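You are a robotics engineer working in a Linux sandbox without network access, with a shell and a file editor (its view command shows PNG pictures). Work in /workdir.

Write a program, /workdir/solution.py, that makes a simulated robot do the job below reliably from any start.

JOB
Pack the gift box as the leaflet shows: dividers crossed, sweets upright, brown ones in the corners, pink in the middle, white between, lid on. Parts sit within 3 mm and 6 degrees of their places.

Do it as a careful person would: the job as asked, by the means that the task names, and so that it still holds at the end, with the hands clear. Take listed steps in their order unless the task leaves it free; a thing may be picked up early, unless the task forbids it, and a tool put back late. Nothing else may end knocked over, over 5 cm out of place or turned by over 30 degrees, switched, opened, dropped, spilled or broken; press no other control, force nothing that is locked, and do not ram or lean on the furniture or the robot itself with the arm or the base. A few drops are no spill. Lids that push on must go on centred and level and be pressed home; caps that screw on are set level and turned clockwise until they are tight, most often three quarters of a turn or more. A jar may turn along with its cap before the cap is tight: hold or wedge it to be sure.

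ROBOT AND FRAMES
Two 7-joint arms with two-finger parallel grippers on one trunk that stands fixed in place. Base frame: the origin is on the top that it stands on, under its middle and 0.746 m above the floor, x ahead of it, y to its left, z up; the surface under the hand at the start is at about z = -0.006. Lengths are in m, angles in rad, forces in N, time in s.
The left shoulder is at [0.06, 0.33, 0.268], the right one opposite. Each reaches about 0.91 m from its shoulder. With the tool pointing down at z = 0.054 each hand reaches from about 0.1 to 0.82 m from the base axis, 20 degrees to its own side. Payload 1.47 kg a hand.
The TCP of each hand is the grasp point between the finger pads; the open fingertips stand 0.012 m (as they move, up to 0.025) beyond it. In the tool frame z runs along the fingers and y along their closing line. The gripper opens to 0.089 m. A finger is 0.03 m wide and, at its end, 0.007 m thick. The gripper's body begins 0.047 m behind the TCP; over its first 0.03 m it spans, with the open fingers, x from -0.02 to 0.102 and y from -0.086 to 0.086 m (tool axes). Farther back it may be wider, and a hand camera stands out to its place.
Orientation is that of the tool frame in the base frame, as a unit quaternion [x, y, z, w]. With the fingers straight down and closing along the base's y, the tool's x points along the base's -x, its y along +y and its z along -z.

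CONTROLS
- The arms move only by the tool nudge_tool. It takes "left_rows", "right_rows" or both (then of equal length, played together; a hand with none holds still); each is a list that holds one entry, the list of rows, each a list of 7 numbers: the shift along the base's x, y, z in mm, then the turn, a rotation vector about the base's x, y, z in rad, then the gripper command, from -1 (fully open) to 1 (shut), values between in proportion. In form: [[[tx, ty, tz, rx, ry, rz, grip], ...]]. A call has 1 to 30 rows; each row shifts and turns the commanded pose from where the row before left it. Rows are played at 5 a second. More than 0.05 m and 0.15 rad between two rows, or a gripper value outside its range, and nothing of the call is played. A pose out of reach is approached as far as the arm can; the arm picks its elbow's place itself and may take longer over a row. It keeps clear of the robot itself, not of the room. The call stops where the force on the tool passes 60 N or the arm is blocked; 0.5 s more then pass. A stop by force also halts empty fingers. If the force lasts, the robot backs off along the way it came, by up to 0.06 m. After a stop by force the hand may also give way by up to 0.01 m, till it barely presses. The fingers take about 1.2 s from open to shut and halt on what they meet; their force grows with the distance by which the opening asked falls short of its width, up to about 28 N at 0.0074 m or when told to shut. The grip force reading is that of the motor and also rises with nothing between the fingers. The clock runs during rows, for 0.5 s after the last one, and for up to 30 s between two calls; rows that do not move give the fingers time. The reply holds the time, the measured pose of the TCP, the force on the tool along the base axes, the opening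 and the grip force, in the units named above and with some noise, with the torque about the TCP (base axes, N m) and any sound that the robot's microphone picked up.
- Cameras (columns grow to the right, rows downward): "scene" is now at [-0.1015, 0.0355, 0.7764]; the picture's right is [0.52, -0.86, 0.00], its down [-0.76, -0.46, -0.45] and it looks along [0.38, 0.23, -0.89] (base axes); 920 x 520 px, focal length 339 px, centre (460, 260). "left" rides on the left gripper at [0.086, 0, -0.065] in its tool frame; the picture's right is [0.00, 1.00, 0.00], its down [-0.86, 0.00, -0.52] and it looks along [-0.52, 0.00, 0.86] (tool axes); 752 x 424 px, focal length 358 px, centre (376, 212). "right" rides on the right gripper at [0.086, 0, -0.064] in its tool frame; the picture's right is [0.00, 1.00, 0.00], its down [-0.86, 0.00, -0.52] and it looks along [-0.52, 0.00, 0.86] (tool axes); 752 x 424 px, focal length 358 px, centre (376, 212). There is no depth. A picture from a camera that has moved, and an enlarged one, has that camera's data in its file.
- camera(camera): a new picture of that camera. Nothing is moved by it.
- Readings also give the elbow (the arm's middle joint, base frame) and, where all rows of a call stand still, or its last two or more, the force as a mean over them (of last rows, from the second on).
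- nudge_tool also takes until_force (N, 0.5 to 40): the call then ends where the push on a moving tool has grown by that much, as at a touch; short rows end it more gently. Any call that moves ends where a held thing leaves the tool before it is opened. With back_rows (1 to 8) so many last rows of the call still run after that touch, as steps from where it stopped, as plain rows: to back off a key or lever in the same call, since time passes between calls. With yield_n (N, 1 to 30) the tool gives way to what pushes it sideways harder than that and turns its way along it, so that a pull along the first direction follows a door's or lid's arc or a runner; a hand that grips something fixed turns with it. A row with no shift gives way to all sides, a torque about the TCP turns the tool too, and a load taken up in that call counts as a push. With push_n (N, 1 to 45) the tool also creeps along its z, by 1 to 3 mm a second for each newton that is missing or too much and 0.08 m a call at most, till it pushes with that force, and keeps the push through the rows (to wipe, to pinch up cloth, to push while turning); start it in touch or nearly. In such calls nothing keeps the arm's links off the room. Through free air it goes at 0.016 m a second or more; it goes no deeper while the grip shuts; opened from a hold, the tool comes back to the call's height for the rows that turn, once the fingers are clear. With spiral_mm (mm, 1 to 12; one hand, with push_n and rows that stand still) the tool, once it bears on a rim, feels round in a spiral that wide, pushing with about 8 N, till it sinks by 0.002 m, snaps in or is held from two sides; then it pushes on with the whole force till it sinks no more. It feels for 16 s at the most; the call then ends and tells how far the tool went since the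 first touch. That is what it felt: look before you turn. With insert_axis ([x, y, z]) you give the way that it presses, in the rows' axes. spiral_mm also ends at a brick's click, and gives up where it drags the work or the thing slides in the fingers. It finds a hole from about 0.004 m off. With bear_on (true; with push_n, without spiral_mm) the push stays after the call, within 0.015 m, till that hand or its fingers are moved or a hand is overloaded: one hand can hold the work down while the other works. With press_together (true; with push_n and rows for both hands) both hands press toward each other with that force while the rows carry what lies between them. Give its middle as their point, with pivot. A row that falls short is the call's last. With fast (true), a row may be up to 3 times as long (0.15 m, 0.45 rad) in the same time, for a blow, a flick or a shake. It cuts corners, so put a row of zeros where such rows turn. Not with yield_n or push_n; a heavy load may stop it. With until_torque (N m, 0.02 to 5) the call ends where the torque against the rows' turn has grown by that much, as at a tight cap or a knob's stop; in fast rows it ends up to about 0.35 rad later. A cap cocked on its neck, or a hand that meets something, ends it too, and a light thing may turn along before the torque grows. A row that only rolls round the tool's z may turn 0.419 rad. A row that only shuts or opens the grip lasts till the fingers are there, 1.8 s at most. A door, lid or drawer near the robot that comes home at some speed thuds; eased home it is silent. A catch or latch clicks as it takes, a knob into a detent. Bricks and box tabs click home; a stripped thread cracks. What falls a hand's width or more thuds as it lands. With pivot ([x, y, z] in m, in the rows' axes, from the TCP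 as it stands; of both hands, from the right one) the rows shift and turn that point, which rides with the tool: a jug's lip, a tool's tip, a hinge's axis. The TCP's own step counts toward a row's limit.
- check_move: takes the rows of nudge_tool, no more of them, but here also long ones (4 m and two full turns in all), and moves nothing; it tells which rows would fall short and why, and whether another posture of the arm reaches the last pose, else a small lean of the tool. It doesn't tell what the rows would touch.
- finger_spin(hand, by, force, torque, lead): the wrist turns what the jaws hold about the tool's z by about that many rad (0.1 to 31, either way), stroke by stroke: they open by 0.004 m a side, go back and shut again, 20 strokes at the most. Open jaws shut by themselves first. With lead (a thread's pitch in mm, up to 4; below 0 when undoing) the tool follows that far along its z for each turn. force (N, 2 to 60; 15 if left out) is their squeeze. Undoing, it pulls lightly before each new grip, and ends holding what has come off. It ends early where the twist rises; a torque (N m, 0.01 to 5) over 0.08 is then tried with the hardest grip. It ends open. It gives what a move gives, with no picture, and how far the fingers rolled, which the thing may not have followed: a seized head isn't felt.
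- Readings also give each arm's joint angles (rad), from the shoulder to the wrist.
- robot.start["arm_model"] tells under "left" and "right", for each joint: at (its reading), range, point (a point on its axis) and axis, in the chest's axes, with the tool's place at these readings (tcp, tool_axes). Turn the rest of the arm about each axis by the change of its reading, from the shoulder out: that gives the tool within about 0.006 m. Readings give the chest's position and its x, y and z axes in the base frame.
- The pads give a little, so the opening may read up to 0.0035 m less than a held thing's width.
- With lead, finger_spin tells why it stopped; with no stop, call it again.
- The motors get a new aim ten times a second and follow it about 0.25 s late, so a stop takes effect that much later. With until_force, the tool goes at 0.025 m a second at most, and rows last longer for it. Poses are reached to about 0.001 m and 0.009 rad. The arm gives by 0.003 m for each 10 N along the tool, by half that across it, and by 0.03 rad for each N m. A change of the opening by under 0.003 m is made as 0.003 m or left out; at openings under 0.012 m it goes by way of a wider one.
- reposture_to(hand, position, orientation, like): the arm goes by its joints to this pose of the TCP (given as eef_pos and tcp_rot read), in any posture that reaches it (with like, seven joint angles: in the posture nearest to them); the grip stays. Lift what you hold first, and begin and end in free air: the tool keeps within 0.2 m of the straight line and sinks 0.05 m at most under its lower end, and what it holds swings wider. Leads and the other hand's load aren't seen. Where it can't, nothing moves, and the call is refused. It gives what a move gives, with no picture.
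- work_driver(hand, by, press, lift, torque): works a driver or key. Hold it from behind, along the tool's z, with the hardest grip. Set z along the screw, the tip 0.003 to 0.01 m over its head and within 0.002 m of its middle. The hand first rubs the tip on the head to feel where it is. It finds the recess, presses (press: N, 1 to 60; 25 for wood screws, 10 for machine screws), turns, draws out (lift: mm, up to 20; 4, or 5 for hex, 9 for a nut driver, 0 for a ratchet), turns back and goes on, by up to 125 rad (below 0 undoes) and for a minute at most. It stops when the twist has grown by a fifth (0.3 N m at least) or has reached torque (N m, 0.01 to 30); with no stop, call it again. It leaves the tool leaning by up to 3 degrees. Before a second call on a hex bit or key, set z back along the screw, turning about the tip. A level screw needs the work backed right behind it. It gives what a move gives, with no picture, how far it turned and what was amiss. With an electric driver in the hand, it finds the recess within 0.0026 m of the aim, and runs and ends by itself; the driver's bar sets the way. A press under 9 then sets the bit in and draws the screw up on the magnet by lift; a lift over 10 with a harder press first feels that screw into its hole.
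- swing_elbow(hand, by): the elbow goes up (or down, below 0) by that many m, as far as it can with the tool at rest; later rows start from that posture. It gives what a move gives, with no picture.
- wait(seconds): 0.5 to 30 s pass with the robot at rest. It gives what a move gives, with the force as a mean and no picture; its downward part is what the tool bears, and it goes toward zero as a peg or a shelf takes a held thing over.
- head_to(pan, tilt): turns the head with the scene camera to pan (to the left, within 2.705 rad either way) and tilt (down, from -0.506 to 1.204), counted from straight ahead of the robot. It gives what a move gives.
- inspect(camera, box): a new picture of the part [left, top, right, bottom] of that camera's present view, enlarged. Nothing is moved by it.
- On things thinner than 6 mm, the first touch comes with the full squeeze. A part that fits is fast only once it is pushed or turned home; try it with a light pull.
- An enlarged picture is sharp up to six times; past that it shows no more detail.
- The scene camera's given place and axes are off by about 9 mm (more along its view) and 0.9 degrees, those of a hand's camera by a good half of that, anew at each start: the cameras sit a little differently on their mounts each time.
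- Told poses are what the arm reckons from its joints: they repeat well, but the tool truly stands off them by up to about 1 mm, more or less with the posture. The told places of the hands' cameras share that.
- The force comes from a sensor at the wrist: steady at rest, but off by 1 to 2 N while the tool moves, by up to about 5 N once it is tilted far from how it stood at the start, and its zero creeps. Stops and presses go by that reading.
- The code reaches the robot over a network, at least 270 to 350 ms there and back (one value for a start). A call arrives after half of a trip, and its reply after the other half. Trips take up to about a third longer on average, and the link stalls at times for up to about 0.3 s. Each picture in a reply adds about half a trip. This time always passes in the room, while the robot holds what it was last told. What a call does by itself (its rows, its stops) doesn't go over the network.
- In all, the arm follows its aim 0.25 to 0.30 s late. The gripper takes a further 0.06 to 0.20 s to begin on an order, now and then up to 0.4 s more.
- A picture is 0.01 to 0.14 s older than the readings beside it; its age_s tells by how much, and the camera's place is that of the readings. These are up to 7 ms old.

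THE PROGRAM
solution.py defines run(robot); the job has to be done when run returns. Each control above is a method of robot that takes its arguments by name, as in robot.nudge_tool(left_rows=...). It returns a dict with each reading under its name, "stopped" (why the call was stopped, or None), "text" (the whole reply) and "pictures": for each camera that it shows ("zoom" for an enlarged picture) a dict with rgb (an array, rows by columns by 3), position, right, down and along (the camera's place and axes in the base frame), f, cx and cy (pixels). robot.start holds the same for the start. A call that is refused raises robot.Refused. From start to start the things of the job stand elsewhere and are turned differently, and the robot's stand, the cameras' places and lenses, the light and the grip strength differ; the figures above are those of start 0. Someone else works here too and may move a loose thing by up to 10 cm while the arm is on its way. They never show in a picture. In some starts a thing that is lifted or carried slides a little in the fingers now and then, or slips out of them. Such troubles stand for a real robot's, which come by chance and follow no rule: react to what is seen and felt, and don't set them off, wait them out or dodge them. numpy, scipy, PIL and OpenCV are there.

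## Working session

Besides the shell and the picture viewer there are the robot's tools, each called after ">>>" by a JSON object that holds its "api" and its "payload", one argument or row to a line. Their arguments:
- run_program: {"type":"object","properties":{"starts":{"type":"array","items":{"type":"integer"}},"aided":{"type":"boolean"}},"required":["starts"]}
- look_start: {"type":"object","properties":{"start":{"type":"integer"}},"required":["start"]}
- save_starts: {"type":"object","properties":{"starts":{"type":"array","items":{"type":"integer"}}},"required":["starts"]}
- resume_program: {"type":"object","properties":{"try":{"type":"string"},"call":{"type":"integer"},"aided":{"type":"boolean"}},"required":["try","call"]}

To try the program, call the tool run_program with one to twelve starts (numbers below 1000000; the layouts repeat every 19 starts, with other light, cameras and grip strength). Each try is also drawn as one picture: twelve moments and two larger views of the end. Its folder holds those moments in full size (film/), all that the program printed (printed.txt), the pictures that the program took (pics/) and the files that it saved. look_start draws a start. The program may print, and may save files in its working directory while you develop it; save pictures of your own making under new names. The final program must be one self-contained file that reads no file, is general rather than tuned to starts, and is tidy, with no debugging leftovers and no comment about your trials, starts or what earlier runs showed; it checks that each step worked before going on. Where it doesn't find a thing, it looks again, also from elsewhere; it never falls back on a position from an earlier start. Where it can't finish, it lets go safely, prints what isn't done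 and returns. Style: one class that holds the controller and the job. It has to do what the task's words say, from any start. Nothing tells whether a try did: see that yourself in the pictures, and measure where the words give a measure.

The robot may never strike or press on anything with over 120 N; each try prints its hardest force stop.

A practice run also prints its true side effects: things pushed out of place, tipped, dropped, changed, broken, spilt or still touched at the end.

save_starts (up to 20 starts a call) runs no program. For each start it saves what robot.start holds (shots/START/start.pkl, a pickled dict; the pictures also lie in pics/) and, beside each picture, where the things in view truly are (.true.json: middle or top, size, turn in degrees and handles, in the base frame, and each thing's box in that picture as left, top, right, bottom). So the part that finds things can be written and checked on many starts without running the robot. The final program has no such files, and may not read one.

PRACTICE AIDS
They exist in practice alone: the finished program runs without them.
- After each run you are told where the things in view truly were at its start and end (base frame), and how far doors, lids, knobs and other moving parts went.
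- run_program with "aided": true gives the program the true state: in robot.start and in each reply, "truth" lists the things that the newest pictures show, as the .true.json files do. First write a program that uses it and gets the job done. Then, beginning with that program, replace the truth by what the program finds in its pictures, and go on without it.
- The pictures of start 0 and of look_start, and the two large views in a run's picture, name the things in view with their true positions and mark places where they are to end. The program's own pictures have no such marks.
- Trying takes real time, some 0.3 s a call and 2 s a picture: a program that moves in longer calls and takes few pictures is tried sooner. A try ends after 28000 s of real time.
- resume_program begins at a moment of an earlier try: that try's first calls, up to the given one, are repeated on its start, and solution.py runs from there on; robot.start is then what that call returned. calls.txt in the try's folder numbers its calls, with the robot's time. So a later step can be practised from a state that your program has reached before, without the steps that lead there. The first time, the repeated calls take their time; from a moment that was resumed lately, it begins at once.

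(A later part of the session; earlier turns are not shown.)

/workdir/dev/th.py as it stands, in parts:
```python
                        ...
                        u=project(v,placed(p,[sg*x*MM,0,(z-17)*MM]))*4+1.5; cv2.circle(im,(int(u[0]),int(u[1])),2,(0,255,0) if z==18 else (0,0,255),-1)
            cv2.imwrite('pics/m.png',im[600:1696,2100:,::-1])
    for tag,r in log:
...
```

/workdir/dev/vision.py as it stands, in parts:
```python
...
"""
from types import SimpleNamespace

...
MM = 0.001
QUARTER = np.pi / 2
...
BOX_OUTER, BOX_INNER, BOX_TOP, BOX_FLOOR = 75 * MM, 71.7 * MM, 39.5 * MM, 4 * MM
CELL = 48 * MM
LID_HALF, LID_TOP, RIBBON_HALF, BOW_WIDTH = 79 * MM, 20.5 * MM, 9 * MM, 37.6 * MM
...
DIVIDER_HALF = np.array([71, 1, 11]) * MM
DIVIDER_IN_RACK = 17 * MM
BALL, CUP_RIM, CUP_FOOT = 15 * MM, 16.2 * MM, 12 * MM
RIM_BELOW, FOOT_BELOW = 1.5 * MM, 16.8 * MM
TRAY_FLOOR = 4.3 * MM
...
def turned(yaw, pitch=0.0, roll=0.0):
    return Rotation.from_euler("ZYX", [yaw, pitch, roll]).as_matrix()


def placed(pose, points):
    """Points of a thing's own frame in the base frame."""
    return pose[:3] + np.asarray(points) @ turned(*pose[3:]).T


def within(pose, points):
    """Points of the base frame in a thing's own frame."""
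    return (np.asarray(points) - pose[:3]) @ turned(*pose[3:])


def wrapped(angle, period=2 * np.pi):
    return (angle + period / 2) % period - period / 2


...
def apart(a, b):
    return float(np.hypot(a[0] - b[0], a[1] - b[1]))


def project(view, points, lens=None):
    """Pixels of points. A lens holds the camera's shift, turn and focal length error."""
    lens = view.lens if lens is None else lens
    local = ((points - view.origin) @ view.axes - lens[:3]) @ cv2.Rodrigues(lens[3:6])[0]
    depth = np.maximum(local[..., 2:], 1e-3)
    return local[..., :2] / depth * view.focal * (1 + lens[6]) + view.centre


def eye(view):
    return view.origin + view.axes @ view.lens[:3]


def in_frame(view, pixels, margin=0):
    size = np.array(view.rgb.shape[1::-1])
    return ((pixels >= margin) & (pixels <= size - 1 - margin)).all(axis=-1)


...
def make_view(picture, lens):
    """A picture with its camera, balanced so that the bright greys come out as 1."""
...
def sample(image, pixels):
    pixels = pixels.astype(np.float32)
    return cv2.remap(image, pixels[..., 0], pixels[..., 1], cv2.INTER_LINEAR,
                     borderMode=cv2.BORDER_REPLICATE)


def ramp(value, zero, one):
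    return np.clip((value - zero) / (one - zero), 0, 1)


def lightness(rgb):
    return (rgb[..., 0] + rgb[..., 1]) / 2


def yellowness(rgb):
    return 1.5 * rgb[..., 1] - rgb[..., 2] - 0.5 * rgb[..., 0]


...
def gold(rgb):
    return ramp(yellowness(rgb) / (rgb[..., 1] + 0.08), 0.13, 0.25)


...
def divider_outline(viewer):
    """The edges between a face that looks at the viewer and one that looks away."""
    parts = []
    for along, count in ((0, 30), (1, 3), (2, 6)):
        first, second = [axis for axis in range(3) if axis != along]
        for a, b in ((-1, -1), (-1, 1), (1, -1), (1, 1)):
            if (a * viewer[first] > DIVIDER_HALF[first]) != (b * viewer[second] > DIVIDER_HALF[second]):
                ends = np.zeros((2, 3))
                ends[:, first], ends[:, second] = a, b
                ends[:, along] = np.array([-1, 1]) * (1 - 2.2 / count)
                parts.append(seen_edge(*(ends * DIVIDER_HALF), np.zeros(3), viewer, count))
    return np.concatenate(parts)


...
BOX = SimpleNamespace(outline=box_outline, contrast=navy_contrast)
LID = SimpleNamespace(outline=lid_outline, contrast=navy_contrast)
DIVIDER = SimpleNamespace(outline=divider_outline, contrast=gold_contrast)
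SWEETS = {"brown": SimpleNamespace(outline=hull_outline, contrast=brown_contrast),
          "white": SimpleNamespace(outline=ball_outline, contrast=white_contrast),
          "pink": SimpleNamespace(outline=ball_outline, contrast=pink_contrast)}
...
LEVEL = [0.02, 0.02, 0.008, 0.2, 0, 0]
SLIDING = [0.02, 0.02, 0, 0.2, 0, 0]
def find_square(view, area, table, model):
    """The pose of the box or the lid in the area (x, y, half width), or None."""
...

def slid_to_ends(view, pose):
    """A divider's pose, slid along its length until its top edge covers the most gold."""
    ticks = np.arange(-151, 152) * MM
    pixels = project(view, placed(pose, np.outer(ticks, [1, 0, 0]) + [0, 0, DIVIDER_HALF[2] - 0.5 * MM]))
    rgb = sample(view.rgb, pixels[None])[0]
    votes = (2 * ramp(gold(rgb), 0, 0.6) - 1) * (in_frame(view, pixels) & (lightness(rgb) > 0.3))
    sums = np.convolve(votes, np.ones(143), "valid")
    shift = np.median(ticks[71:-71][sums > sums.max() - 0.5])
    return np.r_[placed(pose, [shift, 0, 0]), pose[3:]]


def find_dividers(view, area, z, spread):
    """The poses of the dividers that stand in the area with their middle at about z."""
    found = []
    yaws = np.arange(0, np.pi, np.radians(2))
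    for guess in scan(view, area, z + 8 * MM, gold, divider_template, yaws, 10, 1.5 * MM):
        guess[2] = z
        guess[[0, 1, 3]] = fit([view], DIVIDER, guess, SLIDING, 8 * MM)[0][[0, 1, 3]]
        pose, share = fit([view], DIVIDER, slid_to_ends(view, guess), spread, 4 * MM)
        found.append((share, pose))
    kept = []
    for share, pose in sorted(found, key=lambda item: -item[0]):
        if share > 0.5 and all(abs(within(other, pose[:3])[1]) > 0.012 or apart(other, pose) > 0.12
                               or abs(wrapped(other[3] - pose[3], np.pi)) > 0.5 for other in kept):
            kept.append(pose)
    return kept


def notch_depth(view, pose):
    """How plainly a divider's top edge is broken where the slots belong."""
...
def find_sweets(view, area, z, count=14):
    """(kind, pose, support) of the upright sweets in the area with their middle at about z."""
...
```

```bash
cd /workdir && python - <<'E'
s=open('dev/vision.py').read()
s=s.replace("BALL, CUP_RIM, CUP_FOOT = 15 * MM, 16.2 * MM, 12 * MM","BALL, CUP_RIM, CUP_FOOT = 14.6 * MM, 16 * MM, 11.3 * MM").replace("1.5 * MM, 16.8 * MM","1.8 * MM, 16.6 * MM")
s=s.replace('''def wrapped(angle''','''def pose_of(x=0.0, y=0.0, z=0.0, yaw=0.0, pitch=0.0, roll=0.0):
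    return np.array([x, y, z, yaw, pitch, roll], float)


def joined(*poses):
    """The last pose in the frame that the first is given in; each is given in the one before."""
    place, turn = np.zeros(3), np.eye(3)
    for pose in poses:
        place, turn = place + turn @ pose[:3], turn @ turned(*pose[3:])
    return np.r_[place, Rotation.from_matrix(turn).as_euler("ZYX")]


def inverse(pose):
    return np.r_[within(pose, np.zeros(3)), Rotation.from_matrix(turned(*pose[3:]).T).as_euler("ZYX")]


def raised(pose, by):
    return pose + pose_of(z=by)


def wrapped(angle''')
s=s.replace('''def in_frame(view''','''def seen_from(pose, view):
    """The same view, with its camera given in a pose's frame."""
    moved = {"origin": within(pose, view.origin), "axes": turned(*pose[3:]).T @ view.axes}
    return SimpleNamespace(**{**vars(view), **moved})


def in_frame(view''')
open('dev/vision.py','w').write(s)
s=open('dev/tv.py').read().replace('.0168','.0166'); open('dev/tv.py','w').write(s)
E
cat > dev/job.py <<'E'


# ---------------------------------------------------------------- the robot and the job

SIDE = {"left": 1, "right": -1}
OTHER = {"left": "right", "right": "left"}
SHOULDER = {"left": np.array([0.06, 0.33]), "right": np.array([0.06, -0.33])}
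OPEN = 88.8 * MM
# A hand's pose is that of its nearly shut fingertips: z up the fingers, the camera toward -x.
FINGER = 24.8 * MM
TRAVEL_HEIGHT = 75 * MM

LOWER_SLOTS = [pose_of(way * CELL / 2, 0, BOX_FLOOR + DIVIDER_HALF[2], QUARTER) for way in (1, -1)]
UPPER_SLOTS = [pose_of(0, way * CELL / 2, BOX_FLOOR + DIVIDER_HALF[2]) for way in (-1, 1)]
CELLS = {"pink": [(0, 0)],
         "white": [(0, 1), (1, 0), (-1, 0), (0, -1)],
         "brown": [(1, 1), (-1, 1), (1, -1), (-1, -1)]}


class BoxPacker:
    def __init__(self, robot):
        self.robot = robot
        self.readings = dict(robot.start)
        self.jaw = dict.fromkeys(SIDE, OPEN)
        self.aim = {}
        for hand, side in SIDE.items():
            pose = self.hand_pose(hand)
            wound = self.bearing(hand, pose) + side * (np.pi + self.readings[hand + "_joint angles"][6])
            pose[3] = wound + wrapped(pose[3] - wound)
            self.aim[hand] = pose
        self.parked = set()
        self.lens = {}
        self.table = -5 * MM
        self.box = None

    # ------------------------------------------------------------ moving

    def hand_pose(self, hand):
        turn = Rotation.from_quat(self.readings[hand + "_tcp_rot"]) * Rotation.from_euler("Y", np.pi)
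        return np.r_[self.readings[hand + "_eef_pos"] - turn.apply([0, 0, FINGER]), turn.as_euler("ZYX")]

    def opening(self, hand):
        return self.readings[hand + "_opening"]

    @staticmethod
    def bearing(hand, pose):
        return np.arctan2(pose[1] - SHOULDER[hand][1], pose[0] - SHOULDER[hand][0])

    def twist(self, hand, pose):
        """How far the wrist is from one end of its range, which spans nearly a full turn."""
        return SIDE[hand] * (pose[3] - self.bearing(hand, pose)) % (2 * np.pi)

    def unwound(self, hand, pose):
        """The same pose, with its yaw counted so that the wrist stays in its range on the way."""
        return np.r_[pose[:3], self.bearing(hand, pose) + SIDE[hand] * self.twist(hand, pose), pose[4:]]

    def rows(self, hand, start, goal, stride, turn=0.14):
        """Rows that lead round the shoulder from one pose to another."""
        ends = np.array([np.r_[apart(pose, SHOULDER[hand]), self.bearing(hand, pose), pose[2:]]
                         for pose in (start, goal)])
        change = ends[1] - ends[0]
        length = np.linalg.norm(change[:3] * [1, ends[:, 0].max(), 1])
        poses = np.linspace(*ends, int(max(length / stride, np.linalg.norm(change[3:]) / turn)) + 2)
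        poses[:, :2] = SHOULDER[hand] + poses[:, :1] * np.c_[np.cos(poses[:, 1]), np.sin(poses[:, 1])]
        turns = Rotation.from_euler("ZYX", poses[:, 3:])
        shifts = np.diff(poses[:, :3] + turns.apply([0, 0, FINGER]), axis=0) / MM
        steps = np.c_[shifts, (turns[1:] * turns[:-1].inv()).as_rotvec()]
        return [step + [self.grip_command(hand)] for step in steps.tolist()]

    def grip_command(self, hand):
        return float(np.clip(1 - 2 * self.jaw[hand] / OPEN, -1, 1))

    def play(self, hand, rows, rest=1, **options):
        """Plays the rows and `rest` still ones. True if something stopped them."""
        rows = rows + [[0.0] * 6 + [self.grip_command(hand)]] * rest
        for first in range(0, len(rows), 30):
            self.readings.update(self.robot.nudge_tool(**{hand + "_rows": [rows[first:first + 30]]}, **options))
            if self.readings["stopped"]:
                return True
        return False

    def move(self, hand, goal, stride=0.035, unwind=False, **options):
        """Moves a hand to a pose. True if it got there."""
        start = self.aim[hand]
        if unwind:
            goal = self.unwound(hand, goal)
        else:
            goal = np.r_[goal[:3], start[3] + wrapped(goal[3] - start[3]), goal[4:]]
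        self.parked.discard(hand)
        stopped = self.play(hand, self.rows(hand, start, goal, stride), **options)
        pose = self.hand_pose(hand)
        arrived = not stopped and np.linalg.norm(pose[:3] - goal[:3]) < 3 * MM
        self.aim[hand] = goal if arrived else self.unwound(hand, pose)
        return arrived

    def feel(self, hand, goal, force=3.0):
        """Moves slowly toward a pose. True if the hand touched something on the way."""
        return not self.move(hand, goal, stride=2 * MM, rest=2, until_force=force)

    def settle(self, hand, goal, tolerance=0.45 * MM):
        """Moves to a pose and corrects what the arm lands beside it."""
        arrived = self.move(hand, goal, stride=0.015, rest=2)
        for _ in range(3):
            error = goal[:3] - self.hand_pose(hand)[:3]
            if not arrived or abs(error).max() < tolerance:
                break
            arrived = self.move(hand, self.aim[hand] + pose_of(*(0.7 * error)), rest=2)
        return arrived

    def set_jaw(self, hand, opening):
        self.jaw[hand] = opening
        self.play(hand, [], rest=3)

    def rise(self, hand, height=TRAVEL_HEIGHT):
        missing = self.table + height - self.aim[hand][2]
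        return missing < 2 * MM or self.move(hand, raised(self.aim[hand], missing), stride=0.015, rest=0)

    def travel(self, hand, goal):
        """Goes to a pose, over the things on the table and with the other arm out of the way."""
        self.park(OTHER[hand])
        over = raised(goal, max(0.0, self.table + TRAVEL_HEIGHT - goal[2]))
        return self.rise(hand) and self.move(hand, over, unwind=True, rest=2)

    def park(self, hand):
        if hand not in self.parked:
            side = SIDE[hand]
            self.rise(hand, 0.13)
            self.move(hand, pose_of(0.18, side * 0.64, 0.2, side * 2.0), unwind=True)
            self.parked.add(hand)

    def can_reach(self, hand, poses):
        self.park(OTHER[hand])
        route = [self.aim[hand]]
        for pose in poses:
            pose = self.unwound(hand, pose)
            route += [raised(pose, 0.06), pose, raised(pose, 0.06)]
        rows = [row for leg in zip(route, route[1:]) for row in self.rows(hand, *leg, 0.15, 0.6)]
        return "every row is in reach" in self.robot.check_move(**{hand + "_rows": [rows]})["text"]

    def strain(self, hand, pose):
        """How awkward a pose is: near the wrist's stop, far out, or with the camera by the leaflet."""
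        margin = np.pi - abs(self.twist(hand, pose) - np.pi)
        distance = apart(placed(pose, [0, 0, 0.15]), SHOULDER[hand])
        if margin < 0.25 or not 0.15 < distance < 0.72:
            return np.inf
        return (ramp(margin, 0.7, 0.25) + distance + 2 * ramp(distance, 0.2, 0.15)
                + 0.2 * abs(wrapped(pose[3])) + 2 * ramp(abs(wrapped(pose[3])), 1.9, 2.8))

    def choose(self, things, grips, places):
        """The easiest hand, grip, and equivalent poses of a thing and its place that are in reach."""
        options = []
        for hand, thing, (cost, grip), place in product(SIDE, things, grips, places):
            poses = [joined(thing, grip), joined(self.box, place, grip)]
            cost += sum(self.strain(hand, pose) for pose in poses) + 0.3 * (hand in self.parked)
            cost += 0.2 * abs(wrapped(poses[0][3] - poses[1][3]))
            if cost < np.inf:
                options.append((cost, poses, SimpleNamespace(hand=hand, thing=thing, grip=grip, place=place)))
        options.sort(key=lambda option: option[0])
        for band in np.unique([int(option[0] / 4) for option in options]):
            batch = [option for option in options if int(option[0] / 4) == band]
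            first = batch[0][2].hand
            for _, poses, plan in sorted(batch, key=lambda option: option[2].hand != first):
                if self.can_reach(plan.hand, poses):
                    return plan
        return None

    # ------------------------------------------------------------ looking

    def look(self, hand):
        picture = self.robot.camera(camera=hand)["pictures"][hand]
        return make_view(picture, self.lens.get(hand, np.zeros(7)))

    def scene_view(self, hand):
        """An enlarged view of the half of the table that is on this hand's side."""
        lens = self.robot.start["pictures"]["scene"]
        middle = np.array([lens["cx"] - SIDE[hand] * 0.27 * lens["f"], lens["cy"]])
        half = np.array([0.42, 0.237]) * lens["f"]
        part = np.r_[middle - half, middle + half].astype(int).tolist()
        return make_view(self.robot.inspect(camera="scene", box=part)["pictures"]["zoom"], np.zeros(7))

    def survey(self, first):
        """Views of the table from the head, then from the hands, beginning on one hand's side."""
        hands = (first, OTHER[first])
        for hand in hands:
            self.park(hand)
        for hand in hands:
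            yield self.scene_view(hand)
        for hand in hands:
            self.jaw[hand] = OPEN
            for y in (0.24, 0.44, 0.04):
                self.park(OTHER[hand])
                self.rise(hand, 0.2)
                self.travel(hand, pose_of(0.28, SIDE[hand] * y, 0.22, SIDE[hand] * QUARTER, 0.3))
                yield self.look(hand)

    def note_box(self, pose):
        """Keeps the box's pose, with its sides numbered as before."""
        before = 0.0 if self.box is None else self.box[3]
        self.box = pose_of(*pose[:3], before + wrapped(pose[3] - before, QUARTER))

    def find_box(self):
        for view in self.survey("left"):
            pose = find_square(view, TABLE_AREA, self.table, BOX)
            if pose is not None:
                self.note_box(pose)
                return True
        return False

    def measure_box(self, view):
        """Updates the box's pose from a close view. Returns how far it had moved, or None if it is not seen."""
        before = self.box
        guess = np.r_[before[:2], self.table, before[3:]]
        spread = [5 * MM, 5 * MM, 0.5 * MM, 0.05, 0, 0]
        pose, share = fit([view], BOX, guess, spread, 4 * MM)
        if share < 0.35:
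            guess = find_square(view, (*before[:2], 0.22), self.table, BOX)
            if guess is None:
                return None
            pose, share = fit([view], BOX, np.r_[guess[:2], self.table, guess[3:]], spread, 4 * MM)
        self.note_box(pose)
        return apart(self.box, before) + BOX_OUTER * abs(self.box[3] - before[3])

    def calibrate(self, hand):
        """Finds how a hand's camera sits, from views of the empty box and of the fingers over its floor."""
        self.jaw[hand] = 60 * MM
        yaw = min((0, SIDE[hand] * QUARTER), key=lambda turn: self.strain(hand, self.box + pose_of(yaw=turn)))
        views = []
        for offset in ((0.02, 0.04, 0.15), (0, -0.025, 0.085), (0, 0, 0.018)):
            goal = joined(self.box, pose_of(yaw=yaw), pose_of(*offset))
            if not self.travel(hand, goal) or (offset[2] < TRAVEL_HEIGHT and self.feel(hand, goal)):
                return False
            views.append(self.look(hand))
            if offset[2] > TRAVEL_HEIGHT:
                pose = find_square(views[-1], (*goal[:2], 0.25), self.table, BOX)
                if pose is None:
                    self.find_box()
                    return False
                self.note_box(pose)
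                self.box[2] = self.table
        fingers = joined(self.hand_pose(hand), pose_of(z=3.9 * MM))
        lens, box, share = fit_lens(views, np.r_[pose[:3], self.box[3:]], fingers, self.opening(hand))
        if share < 0.45:
            return False
        self.lens[hand], self.table = lens, box[2]
        self.note_box(box)
        return True

    def home_in(self, plan, locate):
        """Hovers over a thing until a fresh look finds it right under the hand. False if it is not there."""
        for _ in range(4):
            if not self.travel(plan.hand, joined(plan.thing, plan.grip)):
                return False
            seen = locate(self.look(plan.hand), plan.thing)
            if seen is None:
                return False
            moved, plan.thing = apart(seen, plan.thing), seen
            if moved < 3 * MM:
                return True
        return False

    # ------------------------------------------------------------ dividers

    def loose_dividers(self, view, area, spread):
        found = find_dividers(view, area, self.table + DIVIDER_IN_RACK, spread)
        return [pose for pose in found if apart(pose, self.box) > BOX_OUTER]

    def find_divider(self, slots_up):
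        for view in self.survey("left"):
            found = [pose for pose in self.loose_dividers(view, TABLE_AREA, LEVEL)
                     if (notch_depth(view, pose) > 0.3) == slots_up]
            if found:
                pose = max(found, key=lambda pose: pose[0])
                return np.r_[pose[:2], self.table + DIVIDER_IN_RACK, pose[3:]]
        return None

    def pick_divider(self, slot, slots_up):
        def locate(view, near):
            found = [pose for pose in self.loose_dividers(view, (*near[:2], 0.14), SLIDING)
                     if apart(pose, near) < 0.035 and (notch_depth(view, pose) > 0.3) == slots_up]
            if not found:
                return None
            pose = min(found, key=lambda pose: apart(pose, near))
            return pose_of(*pose[:3], near[3] + wrapped(pose[3] - near[3], np.pi))

        divider = self.find_divider(slots_up)
        if divider is None:
            return None
        grips = [(abs(along) * 50 + abs(lean) * 8, pose_of(along, 0, 8 * MM * abs(lean), pitch=lean))
                 for along in (0, -CELL, CELL) for lean in (0, -0.25, 0.25, 0.5)]
        flips = [pose_of(), pose_of(yaw=np.pi)]
        plan = self.choose([divider + flip for flip in flips], grips, [slot + flip for flip in flips])
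        if plan is None:
            return None
        hand = plan.hand
        self.jaw[hand] = 20 * MM
        if not self.home_in(plan, locate):
            return None
        goal = joined(plan.thing, plan.grip)
        if not self.settle(hand, raised(goal, 18 * MM)) or self.feel(hand, goal):
            return None
        self.set_jaw(hand, 0)
        plan.held = joined(inverse(self.hand_pose(hand)), plan.thing) * [1, 0, 1, 0, 1, 0]
        self.look(hand)
        self.move(hand, raised(self.aim[hand], 15 * MM), stride=4 * MM, rest=0)
        return plan

    def insert_divider(self, plan):
        hand = plan.hand
        over_rim = BOX_TOP - BOX_FLOOR
        if not self.travel(hand, joined(self.box, plan.place, inverse(plan.held))):
            return False
        for height in (over_rim + 8 * MM, over_rim + 2.5 * MM):
            view = self.look(hand)
            if self.measure_box(view) is None:
                return False
            held, share = fit([seen_from(self.hand_pose(hand), view)], DIVIDER, plan.held,
                              [5 * MM, 0.5 * MM, 0, 0.01, 0, 0], 5 * MM)
            goal = joined(self.box, plan.place, inverse(held))
            self.settle(hand, raised(goal, height))
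        self.look(hand)
        self.feel(hand, raised(goal, -3 * MM))
        short = self.hand_pose(hand)[2] - goal[2]
        print('short', short * 1000, self.readings[hand + '_ft_force'])
        self.set_jaw(hand, 14 * MM)
        self.rise(hand, 0.09)
        self.look(hand)
        return True

    def pack_divider(self, slot, slots_up):
        plan = self.pick_divider(slot, slots_up)
        return plan is not None and self.insert_divider(plan)

    # ------------------------------------------------------------ sweets

    def loose_sweets(self, view, area, kind):
        found = find_sweets(view, area, self.table + TRAY_FLOOR + FOOT_BELOW, 24)
        return [sweet.pose for sweet in found if sweet.kind == kind and apart(sweet.pose, self.box) > 0.09]

    def find_sweet(self, kind):
        for view in self.survey("right"):
            for pose in self.loose_sweets(view, TABLE_AREA, kind):
                return pose_of(*pose[:2], self.table + TRAY_FLOOR + FOOT_BELOW)
        return None

    def pack_sweet(self, kind, cell):
        def locate(view, near):
            found = self.loose_sweets(view, (*near[:2], 0.055), kind)
            return pose_of(*min(found, key=lambda pose: apart(pose, near))[:3], near[3]) if found else None

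        sweet = self.find_sweet(kind)
        if sweet is None:
            return False
        tips, ask = self.trial()
        back = 9 * MM if all(cell) else 0
        place = pose_of(cell[0] * CELL, cell[1] * CELL, BOX_FLOOR + FOOT_BELOW, np.arctan2(cell[1], cell[0]))
        grips = [(0, pose_of(-back, 0, tips - FOOT_BELOW, yaw)) for yaw in (0, np.pi)]
        plan = self.choose([sweet + pose_of(yaw=k * np.pi / 4) for k in range(8)], grips, [place])
        if plan is None:
            return False
        hand = plan.hand
        self.jaw[hand] = 44 * MM
        if not self.home_in(plan, locate):
            return False
        self.settle(hand, joined(plan.thing, plan.grip))
        self.look(hand)
        self.set_jaw(hand, ask)
        print('grip', tips, ask, self.opening(hand), self.readings[hand + '_grasp_force'])
        plan.held = joined(inverse(self.hand_pose(hand)), plan.thing) * [1, 0, 1, 1, 0, 0]
        self.look(hand)
        if not self.travel(hand, joined(self.box, place, inverse(plan.held))):
            return False
        for height in (45 * MM, 27.2 * MM):
            view = self.look(hand)
            if self.measure_box(view) is None:
                return False
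            held, share = fit([seen_from(self.hand_pose(hand), view)], SWEETS[kind], plan.held,
                              [3 * MM, 0.5 * MM, 0.5 * MM, 0, 0, 0], 3 * MM)
            goal = joined(self.box, place, inverse(held))
            goal[2] = self.box[2] + height
            self.settle(hand, goal)
        self.look(hand)
        print('release', self.opening(hand), self.readings[hand + '_grasp_force'], self.readings[hand + '_ft_force'])
        self.set_jaw(hand, 33.5 * MM)
        self.move(hand, raised(self.aim[hand], 16 * MM), stride=5 * MM, rest=0)
        self.rise(hand)
        self.play(hand, [])
        view = self.look(hand)
        self.measure_box(view)
        pose, share = fit([seen_from(self.box, view)], SWEETS[kind], place, [5 * MM, 5 * MM, 0, 0, 0, 0], 5 * MM)
        print('RESULT', kind, cell, tips, ask, (pose - place)[:2] * 1000, share)
        return True

    # ------------------------------------------------------------ lid

    def find_lid(self):
        for view in self.survey("left"):
            pose = find_square(view, TABLE_AREA, self.table, LID)
            if pose is not None:
                return np.r_[pose[:2], self.table, pose[3:]]
        return None

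    def put_lid(self):
        def locate(view, near):
            pose = find_square(view, (*near[:2], 0.22), self.table, LID)
            if pose is None:
                return None
            return pose_of(*pose[:3], near[3] + wrapped(pose[3] - near[3], QUARTER))

        lid = self.find_lid()
        if lid is None:
            return False
        turns = [pose_of(yaw=k * QUARTER) for k in range(4)]
        plan = self.choose([lid + turn for turn in turns], [(0, pose_of(z=LID_TOP + 2 * MM))],
                           [raised(turn, BOX_TOP) for turn in turns])
        if plan is None:
            return False
        hand = plan.hand
        self.jaw[hand] = 60 * MM
        self.travel(hand, raised(joined(self.box, plan.place, plan.grip), 0.02))
        self.measure_box(self.look(hand))
        if not self.home_in(plan, locate):
            return False
        self.settle(hand, joined(plan.thing, plan.grip))
        self.set_jaw(hand, 30 * MM)
        plan.held = joined(inverse(self.hand_pose(hand)), plan.thing)
        self.look(hand)
        if not self.travel(hand, joined(self.box, plan.place, inverse(plan.held))):
            return False
        held, share = fit([seen_from(self.hand_pose(hand), self.look(hand))], LID, plan.held,
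                          [5 * MM, 5 * MM, 2 * MM, 0.1, 0.03, 0.03], 5 * MM)
        goal = joined(self.box, plan.place, inverse(held))
        self.settle(hand, raised(goal, 3 * MM))
        self.feel(hand, raised(goal, -25 * MM), 4)
        print('lid depth', (self.hand_pose(hand)[2] - goal[2]) * 1000, self.readings[hand + '_ft_force'], self.readings[hand + '_moment'])
        self.feel(hand, raised(goal, -25 * MM), 15)
        print('lid depth', (self.hand_pose(hand)[2] - goal[2]) * 1000, self.readings[hand + '_ft_force'], self.readings[hand + '_moment'])
        self.look(hand)
        self.set_jaw(hand, 60 * MM)
        self.rise(hand, 0.14)
        self.play(hand, [])
        self.look(hand)
        return True

    # ------------------------------------------------------------ the job

    def steps(self):
        yield "find the box", self.find_box, ()
        for hand in ("right", "left"):
            yield f"calibrate the {hand} camera", self.calibrate, (hand,)
        for slots, slots_up in ((LOWER_SLOTS, True), (UPPER_SLOTS, False)):
            for slot in slots:
                yield f"divider with its slots {'up' if slots_up else 'down'}", self.pack_divider, (slot, slots_up)
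        for kind, cells in CELLS.items():
            for cell in cells:
                yield f"{kind} sweet", self.pack_sweet, (kind, cell)
        yield "lid", self.put_lid, ()

    def work(self):
        self.robot.head_to(pan=0.0, tilt=1.1)
        for hand in SIDE:
            self.move(hand, np.r_[0.35, self.aim[hand][1], 0.28, self.aim[hand][3:]])
        steps = list(self.steps())
        for number, (_, step, arguments) in enumerate(steps):
            if not any(step(*arguments) for _ in range(2)):
                print("Not done:", ", ".join(name for name, _, _ in steps[number:]))
                break
        for hand in SIDE:
            self.park(hand)


def run(robot):
    BoxPacker(robot).work()
E
sed -i 's/^from types import SimpleNamespace/from itertools import product\nfrom types import SimpleNamespace/; s/^LEVEL = /TABLE_AREA = (0.3, 0.12, 0.6)\nLEVEL = /' dev/vision.py
cat > dev/debug.py <<'E'


# ================= debug tail
import sys, pickle, traceback
np.set_printoptions(precision=2, suppress=True, linewidth=200)
_LOG = []
def _p(p): return None if p is None else np.r_[p[:3] * 1000, np.degrees(p[3:])].round(1).tolist()
_fit = fit
def fit(views, model, prior, spread, *a, **k):
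    r = _fit(views, model, prior, spread, *a, **k)
    fr = sys._getframe(1)
    if 'self' in fr.f_locals:
        name = [n for n, m in dict(BOX=BOX, LID=LID, DIV=DIVIDER, **SWEETS).items() if m is model] or ['?']
        print('    fit', fr.f_code.co_name, name[0], _p(r[0]), 'd', _p(r[0] - prior), round(float(r[1]), 2))
        _LOG[-1].setdefault('fits', []).append((name[0], np.array(prior), r[0], views[0].origin, views[0].axes))
    return r
_fl = fit_lens
def fit_lens(*a):
    r = _fl(*a); print('    lens', _p(r[0][:6]), round(r[0][6], 4), _p(r[1]), r[2]); return r
class _Robot:
    def __init__(s, r): s.r = r; s.start = r.start; s.Refused = r.Refused; s.n = 0; s.job = None
    def __getattr__(s, name):
        def call(**k):
            s.n += 1
            r = getattr(s.r, name)(**k)
            if r.get('pictures'):
                fr = sys._getframe(2); cam = k.get('camera'); j = s.job
                e = dict(n=s.n, cam=cam, where=fr.f_code.co_name, line=fr.f_lineno, truth=r.get('truth'), lens=j.lens.get(cam), box=j.box, table=j.table,
                         hand=j.hand_pose(cam) if cam in SIDE else None, opening=j.opening(cam) if cam in SIDE else None)
                _LOG.append(e); print('   look', len(_LOG) - 1, 'call', s.n, cam, e['where'])
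            if r.get('stopped') and 'as much as was asked' not in r['stopped']:
                print('   STOPPED call', s.n, r['stopped'])
            for key in r:
                if 'sound' in key or 'heard' in key: print('   SOUND call', s.n, key, r[key])
            return r
        return call
def _wrap(name):
    f = getattr(BoxPacker, name)
    def g(self, *a, **k):
        top = name in _TOP
        if top: print('>>', name, [x for x in a if isinstance(x, (str, tuple, bool))], 'call', self.robot.n, 't', self.readings['time_s'])
        r = f(self, *a, **k)
        if name == 'choose' and r: print('  plan', r.hand, _p(r.thing), _p(r.grip), _p(r.place))
        elif name == 'move':
            if not r and 'until_force' not in k: print('   SHORT call', self.robot.n, a[0], _p(a[1]), _p(self.hand_pose(a[0])))
        elif name == 'feel':
            if r: print('   touch call', self.robot.n, _p(self.hand_pose(a[0]) - a[1])[:3], self.readings[a[0] + '_ft_force'], self.readings[a[0] + '_moment'])
        elif name == 'settle':
            e = self.hand_pose(a[0]) - a[1]; e[3] = wrapped(e[3]); print('    settle', _p(e))
        elif r is None or r is False or r is np.False_: print('<< FAILED', name, 'call', self.robot.n)
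        return r
    setattr(BoxPacker, name, g)
_TOP = [n for n in vars(BoxPacker) if n.split('_')[0] in ('pack', 'put', 'calibrate', 'pick', 'insert', 'find', 'home', 'right', 'stand', 'centre', 'seat', 'lower', 'press')]
for _n in _TOP + ['choose', 'move', 'settle', 'feel']: _wrap(_n)
def run(robot):
    r = _Robot(robot); r.job = BoxPacker(r)
    try:
        _main(r.job)
    except Exception:
        print(traceback.format_exc())
    print('END t', r.job.readings['time_s'], 'calls', r.n)
    pickle.dump(_LOG, open('log.pkl', 'wb'))
def _main(job): job.work()
E
cat > dev/build.sh <<'E'
#!/bin/sh
# build.sh [extra files...]: vision + job + extras -> solution.py
cd /workdir && cat dev/vision.py dev/job.py "$@" > solution.py && python -m py_compile solution.py && rm -rf __pycache__ && wc -l solution.py
E
chmod +x dev/build.sh
cat > dev/x1.py <<'E'
import itertools
_T = itertools.cycle([(.014, .0298), (.0165, .0292), (.018, .0286)])
BoxPacker.trial = lambda self: next(_T)
E
dev/build.sh dev/debug.py dev/x1.py
```

```text
1054 solution.py
```

>>> {"api": "run_program", "payload": {
  "starts": [5],
  "aided": true
}}

```text
start 5: the program ran to its end; ended at 164 s after 68 calls; force stops 0; side effects: none; picture: runs/008_start5/film.png
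truly, at the start (base frame, m): gift box middle [0.308, 0.05, 0.019], turned -94.0 degrees; gold divider middle [0.34, 0.218, 0.016], turned -70.0 degrees; gold divider middle [0.382, 0.233, 0.016], turned -70.0 degrees; gold divider middle [0.424, 0.249, 0.016], turned -70.0 degrees; gold divider middle [0.466, 0.264, 0.016], turned -70.0 degrees; chocolate sweet middle [0.199, -0.195, 0.019], turned 159.0 degrees; chocolate sweet middle [0.215, -0.257, 0.019], turned -154.0 degrees; chocolate sweet middle [0.23, -0.319, 0.019], turned -107.0 degrees; chocolate sweet middle [0.261, -0.179, 0.019], turned -60.0 degrees; coconut sweet middle [0.277, -0.241, 0.019], turned -13.0 degrees; coconut sweet middle [0.292, -0.303, 0.019], turned 34.0 degrees; coconut sweet middle [0.323, -0.164, 0.019], turned 81.0 degrees; coconut sweet middle [0.339, -0.226, 0.019], turned 128.0 degrees; strawberry sweet middle [0.354, -0.288, 0.019], turned 175.0 degrees; gift box lid middle [0.463, 0.485, 0.02], turned -20.0 degrees; leaflet middle [0.578, -0.094, 0.132], turned -89.0 degrees
truly, at the end (base frame, m): gift box middle [0.309, 0.05, 0.019], turned -94.0 degrees; gold divider middle [0.34, 0.218, 0.016], turned -70.0 degrees; gold divider middle [0.333, 0.048, 0.014], turned -94.0 degrees; gold divider middle [0.424, 0.249, 0.016], turned -70.0 degrees; gold divider middle [0.466, 0.264, 0.016], turned -70.0 degrees; chocolate sweet middle [0.199, -0.195, 0.019], turned 159.0 degrees; chocolate sweet middle [0.215, -0.257, 0.019], turned -154.0 degrees; chocolate sweet middle [0.23, -0.319, 0.019], turned -107.0 degrees; chocolate sweet middle [0.261, -0.179, 0.019], turned -60.0 degrees; coconut sweet middle [0.277, -0.241, 0.019], turned -13.0 degrees; coconut sweet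 middle [0.292, -0.303, 0.019], turned 34.0 degrees; coconut sweet middle [0.323, -0.164, 0.019], turned 81.0 degrees; coconut sweet middle [0.339, -0.226, 0.019], turned 128.0 degrees; strawberry sweet middle [0.354, -0.288, 0.019], turned 175.0 degrees; gift box lid middle [0.463, 0.485, 0.02], turned -20.0 degrees; spiked wheel middle [0.196, -0.952, 0.006], turned -27.0 degrees
call 25 left calibrate
    lens [3.1, -0.9, -7.3, -0.1, 0.0, 0.3] -0.0051 [307.6, 50.2, -1.5, -3.7, 0.0, 0.0] 0.6344086021505376
>> pack_divider [True] call 25 t 62.7
>> pick_divider [True] call 25 t 62.7
>> find_divider [True] call 25 t 62.7
   look 7 call 28 scene survey
  plan left [388.2, 225.8, 15.5, 289.7, 0.0, 0.0] [0.0, 0.0, 0.0, 0.0, 0.0, 0.0] [24.0, 0.0, 15.0, 270.0, 0.0, 0.0]
>> home_in [] call 29 t 71.3
   look 8 call 31 left home_in
   look 9 call 33 left home_in
    settle [-0.1, -0.3, -0.3, -0.2, 0.1, -0.1]
   look 10 call 37 left pick_divider
>> insert_divider [] call 38 t 95.2
   look 11 call 41 left insert_divider
    fit measure_box BOX [307.4, 49.5, -1.3, -3.6, 0.0, 0.0] d [-0.3, -0.7, 0.2, 0.0, 0.0, 0.0] 0.77
    fit insert_divider DIV [0.4, -0.3, 0.3, -0.1, -0.1, 0.0] d [0.7, -0.3, 0.0, -0.1, 0.0, 0.0] 0.84
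    settle [-0.0, -0.4, -0.2, -0.2, -0.3, -0.1]
   look 12 call 43 left insert_divider
    fit measure_box BOX [307.1, 49.4, -1.5, -3.7, 0.0, 0.0] d [-0.3, -0.1, -0.0, -0.0, 0.0, 0.0] 0.72
    fit insert_divider DIV [0.4, -0.5, 0.3, -0.0, -0.1, 0.0] d [0.7, -0.5, 0.0, -0.0, 0.0, 0.0] 0.82
    settle [0.2, -0.0, -0.4, -0.2, -0.3, -0.1]
   look 13 call 46 left insert_divider
   touch call 47 [0.3, -0.6, 3.4] [-0.2, 0.1, 0.6] [0.05, 0.01, 0.02]
short 0.4231867812379726 [-0.2, 0.1, 0.6]
   look 14 call 50 left insert_divider
>> pack_divider [True] call 50 t 113.3
>> pick_divider [True] call 50 t 113.3
>> find_divider [True] call 50 t 113.3
   look 15 call 53 scene survey
  plan left [345.7, 210.7, 15.5, 289.7, 0.0, 0.0] [0.0, 0.0, 0.0, 0.0, 0.0, 0.0] [-24.0, 0.0, 15.0, 270.0, 0.0, 0.0]
>> home_in [] call 54 t 120.8
   look 16 call 56 left home_in
   look 17 call 58 left home_in
<< FAILED home_in call 58
<< FAILED pick_divider call 58
<< FAILED pack_divider call 58
>> pack_divider [True] call 58 t 134.4
>> pick_divider [True] call 58 t 134.4
>> find_divider [True] call 58 t 134.4
   look 18 call 61 scene survey
  plan left [345.6, 210.6, 15.5, 289.8, 0.0, 0.0] [0.0, 0.0, 0.0, 0.0, 0.0, 0.0] [-24.0, 0.0, 15.0, 270.0, 0.0, 0.0]
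>> home_in [] call 62 t 142.6
   look 19 call 64 left home_in
   look 20 call 66 left home_in
<< FAILED home_in call 66
<< FAILED pick_divider call 66
<< FAILED pack_divider call 66
Not done: divider with its slots up, divider with its slots down, divider with its slots down, pink sweet, white sweet, white sweet, white sweet, white sweet, brown sweet, brown sweet, brown sweet, brown sweet, lid
END t 164.3 calls 68
```

```bash
cd /workdir && cat > dev/show.py <<'E'
# show.py RUN idx... : montage of looks by log index (half size with -h)
import sys,glob,cv2,numpy as np
a=sys.argv[1:]; half='-h' in a; a=[x for x in a if x!='-h']
d=sorted(glob.glob('runs/'+a[0]))[-1]
fs=[f for f in sorted(glob.glob(d+'/pics/*.png'),key=lambda f:int(f.split('/')[-1].split('_')[0])) if '/000_' not in f]
ims=[]
for i in a[1:]:
    im=cv2.resize(cv2.imread(fs[int(i)]),(500,282) if half else (752,424),interpolation=cv2.INTER_AREA); cv2.putText(im,i,(4,16),0,.5,(0,255,255),1); ims.append(im)
n=3 if half else min(2,len(ims))
while len(ims)%n: ims.append(ims[0]*0)
cv2.imwrite('pics/m.png',np.vstack([np.hstack(ims[i:i+n]) for i in range(0,len(ims),n)]))
E
python dev/show.py 008_start5 11 13 14 17
```

```text
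(no output)
```

View /workdir/pics/m.png

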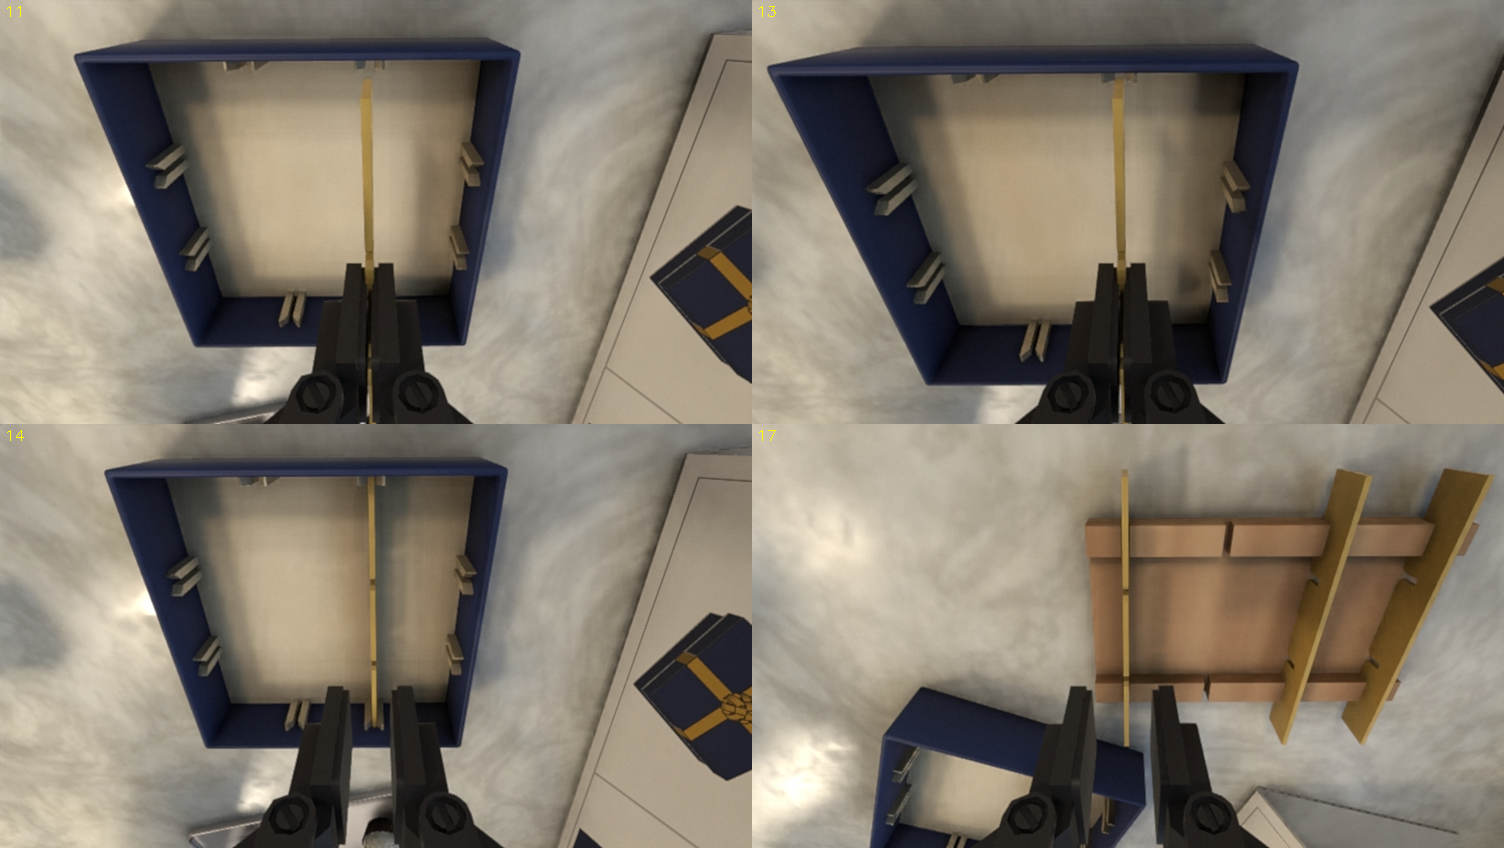

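```bash
cd /workdir && cat > dev/lg.py <<'E'
import pickle,glob,json,sys,time
from vision import *
import vision
from tv import overlay,err
np.set_printoptions(precision=2,suppress=True,linewidth=200)
def P(p): return None if p is None else np.r_[p[:3]*1000,np.degrees(p[3:])].round(1).tolist()
class Run:
    def __init__(s,pat):
        s.d=sorted(glob.glob('runs/'+pat))[-1]; s.log=pickle.load(open(s.d+'/log.pkl','rb'))
        s.fs=[f for f in sorted(glob.glob(s.d+'/pics/*.png'),key=lambda f:int(f.split('/')[-1].split('_')[0])) if '/000_' not in f][-len(s.log):]
    def pic(s,i):
        j=json.load(open(s.fs[i][:-3]+'json')); j['rgb']=cv2.imread(s.fs[i])[...,::-1]; return j
    def view(s,i):
        l=s.log[i]['lens']; return make_view(s.pic(i),np.zeros(7) if l is None else l)
def runs(pat): return [Run(d[5:]) for d in sorted(glob.glob('runs/'+pat)) if glob.glob(d+'/log.pkl')]
E
cat runs/008_start5/pics/059*.json; cat > dev/q.py <<'E'
from lg import *
r=Run('008_start5')
for i in (8,9,16,17,20):
    v=r.view(i); e=r.log[i]
    print(i,[(P(d)[:2],round(float(notch_depth(v,d)),2)) for d in find_dividers(v,(*e['hand'][:2],.14),e['table']+.017,SLIDING)])
E
python dev/q.py
```

```text
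8 [([380.8, 231.4], 0.67), ([465.9, 263.5], 0.02), ([423.5, 247.8], 0.04), ([338.2, 216.6], 0.85)]
9 [([380.7, 233.1], 1.25), ([423.7, 247.8], 0.02), ([466.1, 263.5], 0.02), ([338.4, 216.6], 0.78)]
16 [([338.4, 216.0], 0.73), ([423.5, 248.1], 0.02), ([466.0, 263.7], 0.05)]
17 [([339.5, 214.3], 0.25), ([423.7, 248.0], 0.04), ([466.1, 263.7], 0.03)]
20 [([339.7, 214.5], 0.27), ([424.1, 248.2], 0.03), ([466.5, 263.8], 0.02)]cat: 'runs/008_start5/pics/059*.json': No such file or directory
```

```bash
cd /workdir && cat > dev/q.py <<'E'
from lg import *
r=Run('008_start5'); T=[]
for i,u in ((9,(372,55)),(17,(373,50)),(10,(366,85)),(11,(366,85)),(13,(366,85))):
    im=r.pic(i)['rgb'][u[1]-35:u[1]+35,u[0]-20:u[0]+20]; v=r.view(i); y=yellowness(v.rgb)[u[1]-35:u[1]+35,u[0]-20:u[0]+20]
    T.append(cv2.resize(np.vstack([im,np.repeat((y*600+40).clip(0,255).astype(np.uint8)[...,None],3,2)]),None,fx=6,fy=6,interpolation=cv2.INTER_CUBIC))
cv2.imwrite('pics/m.png',np.hstack(T)[...,::-1])
E
python dev/q.py
```

```text
(no output)
```

View /workdir/pics/m.png

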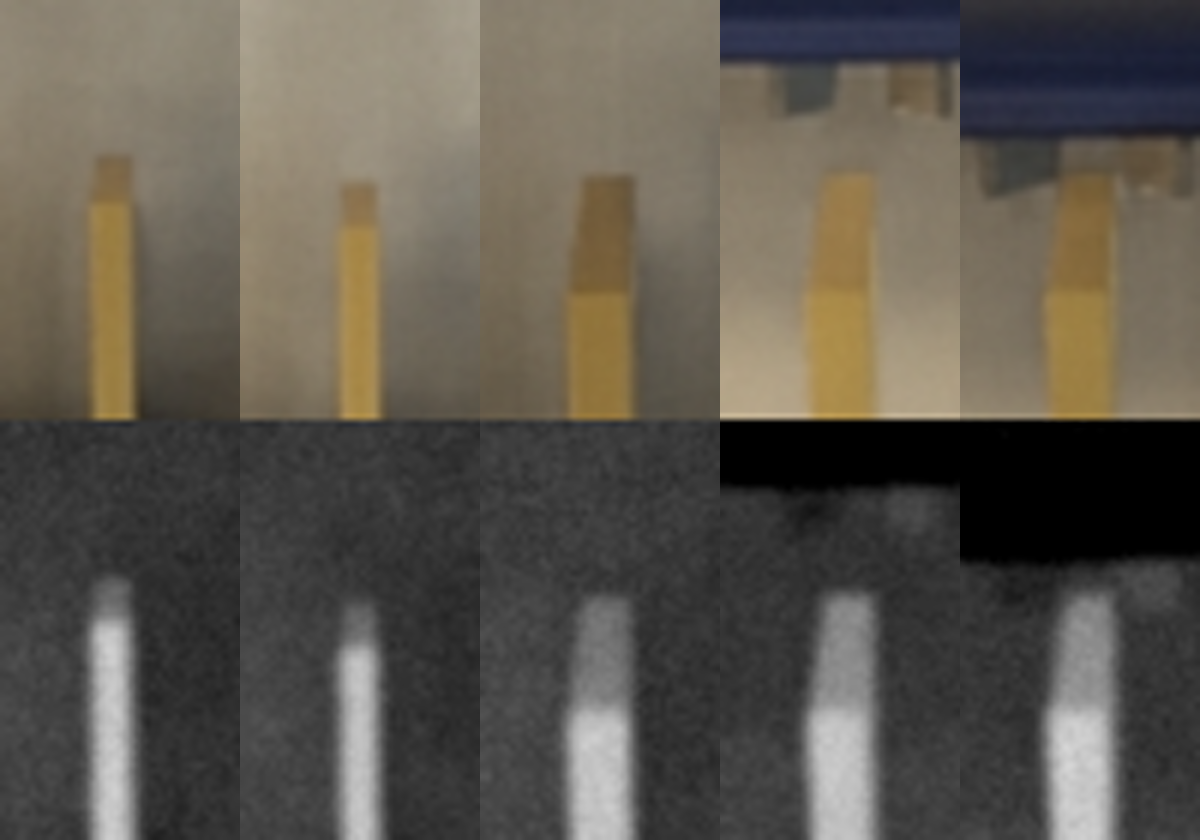

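```bash
cd /workdir && python - <<'E'
s=open('dev/vision.py').read()
a=s.index('def slid_to_ends'); b=s.index('def find_dividers')
s=s[:a]+'''def slid_to_gold(view, pose):
    """A divider's pose, slid along its length until its top edge covers the most gold."""
    ticks = np.arange(-151, 152) * MM
    pixels = project(view, placed(pose, np.outer(ticks, [1, 0, 0]) + [0, 0, DIVIDER_HALF[2] - 0.5 * MM]))
    rgb = sample(view.rgb, pixels[None])[0]
    votes = (2 * ramp(gold(rgb), 0, 0.6) - 1) * (in_frame(view, pixels) & (lightness(rgb) > 0.3))
    sums = np.convolve(votes, np.ones(143), "valid")
    return joined(pose, pose_of(np.median(ticks[71:-71][sums > sums.max() - 0.5])))


def slid_to_corners(view, pose, reach):
    """A divider's pose, slid along its length until the gold drops off most at its corners."""
    shifts = np.arange(-reach, reach, 0.1 * MM)
    score = 0
    for end, level in product((-1, 1), (-1, 1)):
        corners = DIVIDER_HALF * [end, 0, level * 0.97] + np.outer(shifts, [1, 0, 0])
        pixels = project(view, placed(pose, [corners + [way * end * 0.5 * MM, 0, 0] for way in (-1, 1)]))
        inside, outside = yellowness(sample(view.rgb, pixels)).clip(0)
        score += np.sqrt((inside - outside).clip(0.01)) * in_frame(view, pixels[1, len(shifts) // 2])
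    return joined(pose, pose_of(shifts[np.argmax(gaussian_filter1d(score, 3) - abs(shifts))]))


'''+s[b:]
s=s.replace('''        pose, share = fit([view], DIVIDER, slid_to_ends(view, guess), spread, 4 * MM)
''','''        pose, _ = fit([view], DIVIDER, slid_to_gold(view, guess), spread, 4 * MM)
        pose, share = fit([view], DIVIDER, slid_to_corners(view, pose, 5 * MM), spread, 1.2 * MM)
''')
s=s.replace('''    """The edges between a face that looks at the viewer and one that looks away."""''','''    """The edges between a face that looks at the viewer and one that looks away, and the top corners."""''')
s=s.replace('''            if (a * viewer[first] > DIVIDER_HALF[first]) != (b * viewer[second] > DIVIDER_HALF[second]):
''','''            facing = a * viewer[first] > DIVIDER_HALF[first], b * viewer[second] > DIVIDER_HALF[second]
            if facing[0] != facing[1] or (along == 1 and facing[1]):
''')
open('dev/vision.py','w').write(s)
s=open('dev/job.py').read()
s=s.replace("notch_depth(view, pose) > 0.3","notch_depth(view, pose) > 0.14")
s=s.replace('''            held, share = fit([seen_from(self.hand_pose(hand), view)], DIVIDER, plan.held,
                              [5 * MM, 0.5 * MM, 0, 0.01, 0, 0], 5 * MM)
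''','''            view = seen_from(self.hand_pose(hand), view)
            held, share = fit([view], DIVIDER, slid_to_corners(view, plan.held, 12 * MM),
                              [5 * MM, 0.5 * MM, 0, 0.01, 0.02, 0], 1.2 * MM)
''')
open('dev/job.py','w').write(s)
s=open('dev/debug.py').read()
s=s.replace("_LOG = []\n","_LOG = []\n_OUT = open('debug.txt', 'w'); _print = print\ndef print(*a):\n    _print(*a, file=_OUT, flush=True)\n    if str(a[0]).startswith(('Not done', 'END', 'Traceback', 'RESULT')): _print(*a)\n",1)
open('dev/debug.py','w').write(s)
E
cat > dev/q.py <<'E'
from lg import *
r=Run('008_start5')
for i in (8,9,16,17,20):
    v=r.view(i); e=r.log[i]
    print(i,[(P(d)[:2],round(float(notch_depth(v,d)),2)) for d in sorted(find_dividers(v,(*e['hand'][:2],.14),e['table']+.017,SLIDING),key=lambda d:d[0])])
for i in (10,11,12,13):
    v=seen_from(r.log[i]['hand'],r.view(i)); g=slid_to_corners(v,pose_of(),.012); print(P(g),P(fit([v],DIVIDER,g,[5 * MM, 0.5 * MM, 0, 0.01, 0.02, 0],.0012)[0]))
E
python dev/q.py; dev/build.sh dev/debug.py dev/x1.py
```

```text
8 [([338.2, 216.7], 0.84), ([380.5, 232.2], 0.98), ([423.5, 247.9], 0.04), ([465.9, 263.5], 0.02)]
9 [([338.4, 216.6], 0.78), ([380.9, 232.4], 1.1), ([423.7, 247.8], 0.02), ([466.1, 263.5], 0.02)]
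16 [([338.3, 216.3], 0.77), ([423.5, 248.1], 0.02), ([466.0, 263.7], 0.05)]
17 [([338.6, 216.8], 0.92), ([423.7, 248.1], 0.04), ([466.1, 263.7], 0.03)]
20 [([339.1, 216.5], 0.71), ([424.0, 248.3], 0.03), ([466.5, 263.9], 0.02)]
[0.8, 0.0, 0.0, 0.0, 0.0, 0.0] [0.9, -0.8, 0.0, 0.1, -0.3, 0.0]
[0.5, 0.0, 0.0, 0.0, 0.0, 0.0] [0.5, -0.3, 0.0, -0.1, -0.0, 0.0]
[0.5, 0.0, 0.0, 0.0, 0.0, 0.0] [0.5, -0.5, 0.0, -0.0, 0.1, 0.0]
[0.8, 0.0, 0.0, 0.0, 0.0, 0.0] [0.8, -0.6, 0.0, -0.1, 0.2, 0.0]
1072 solution.py
```

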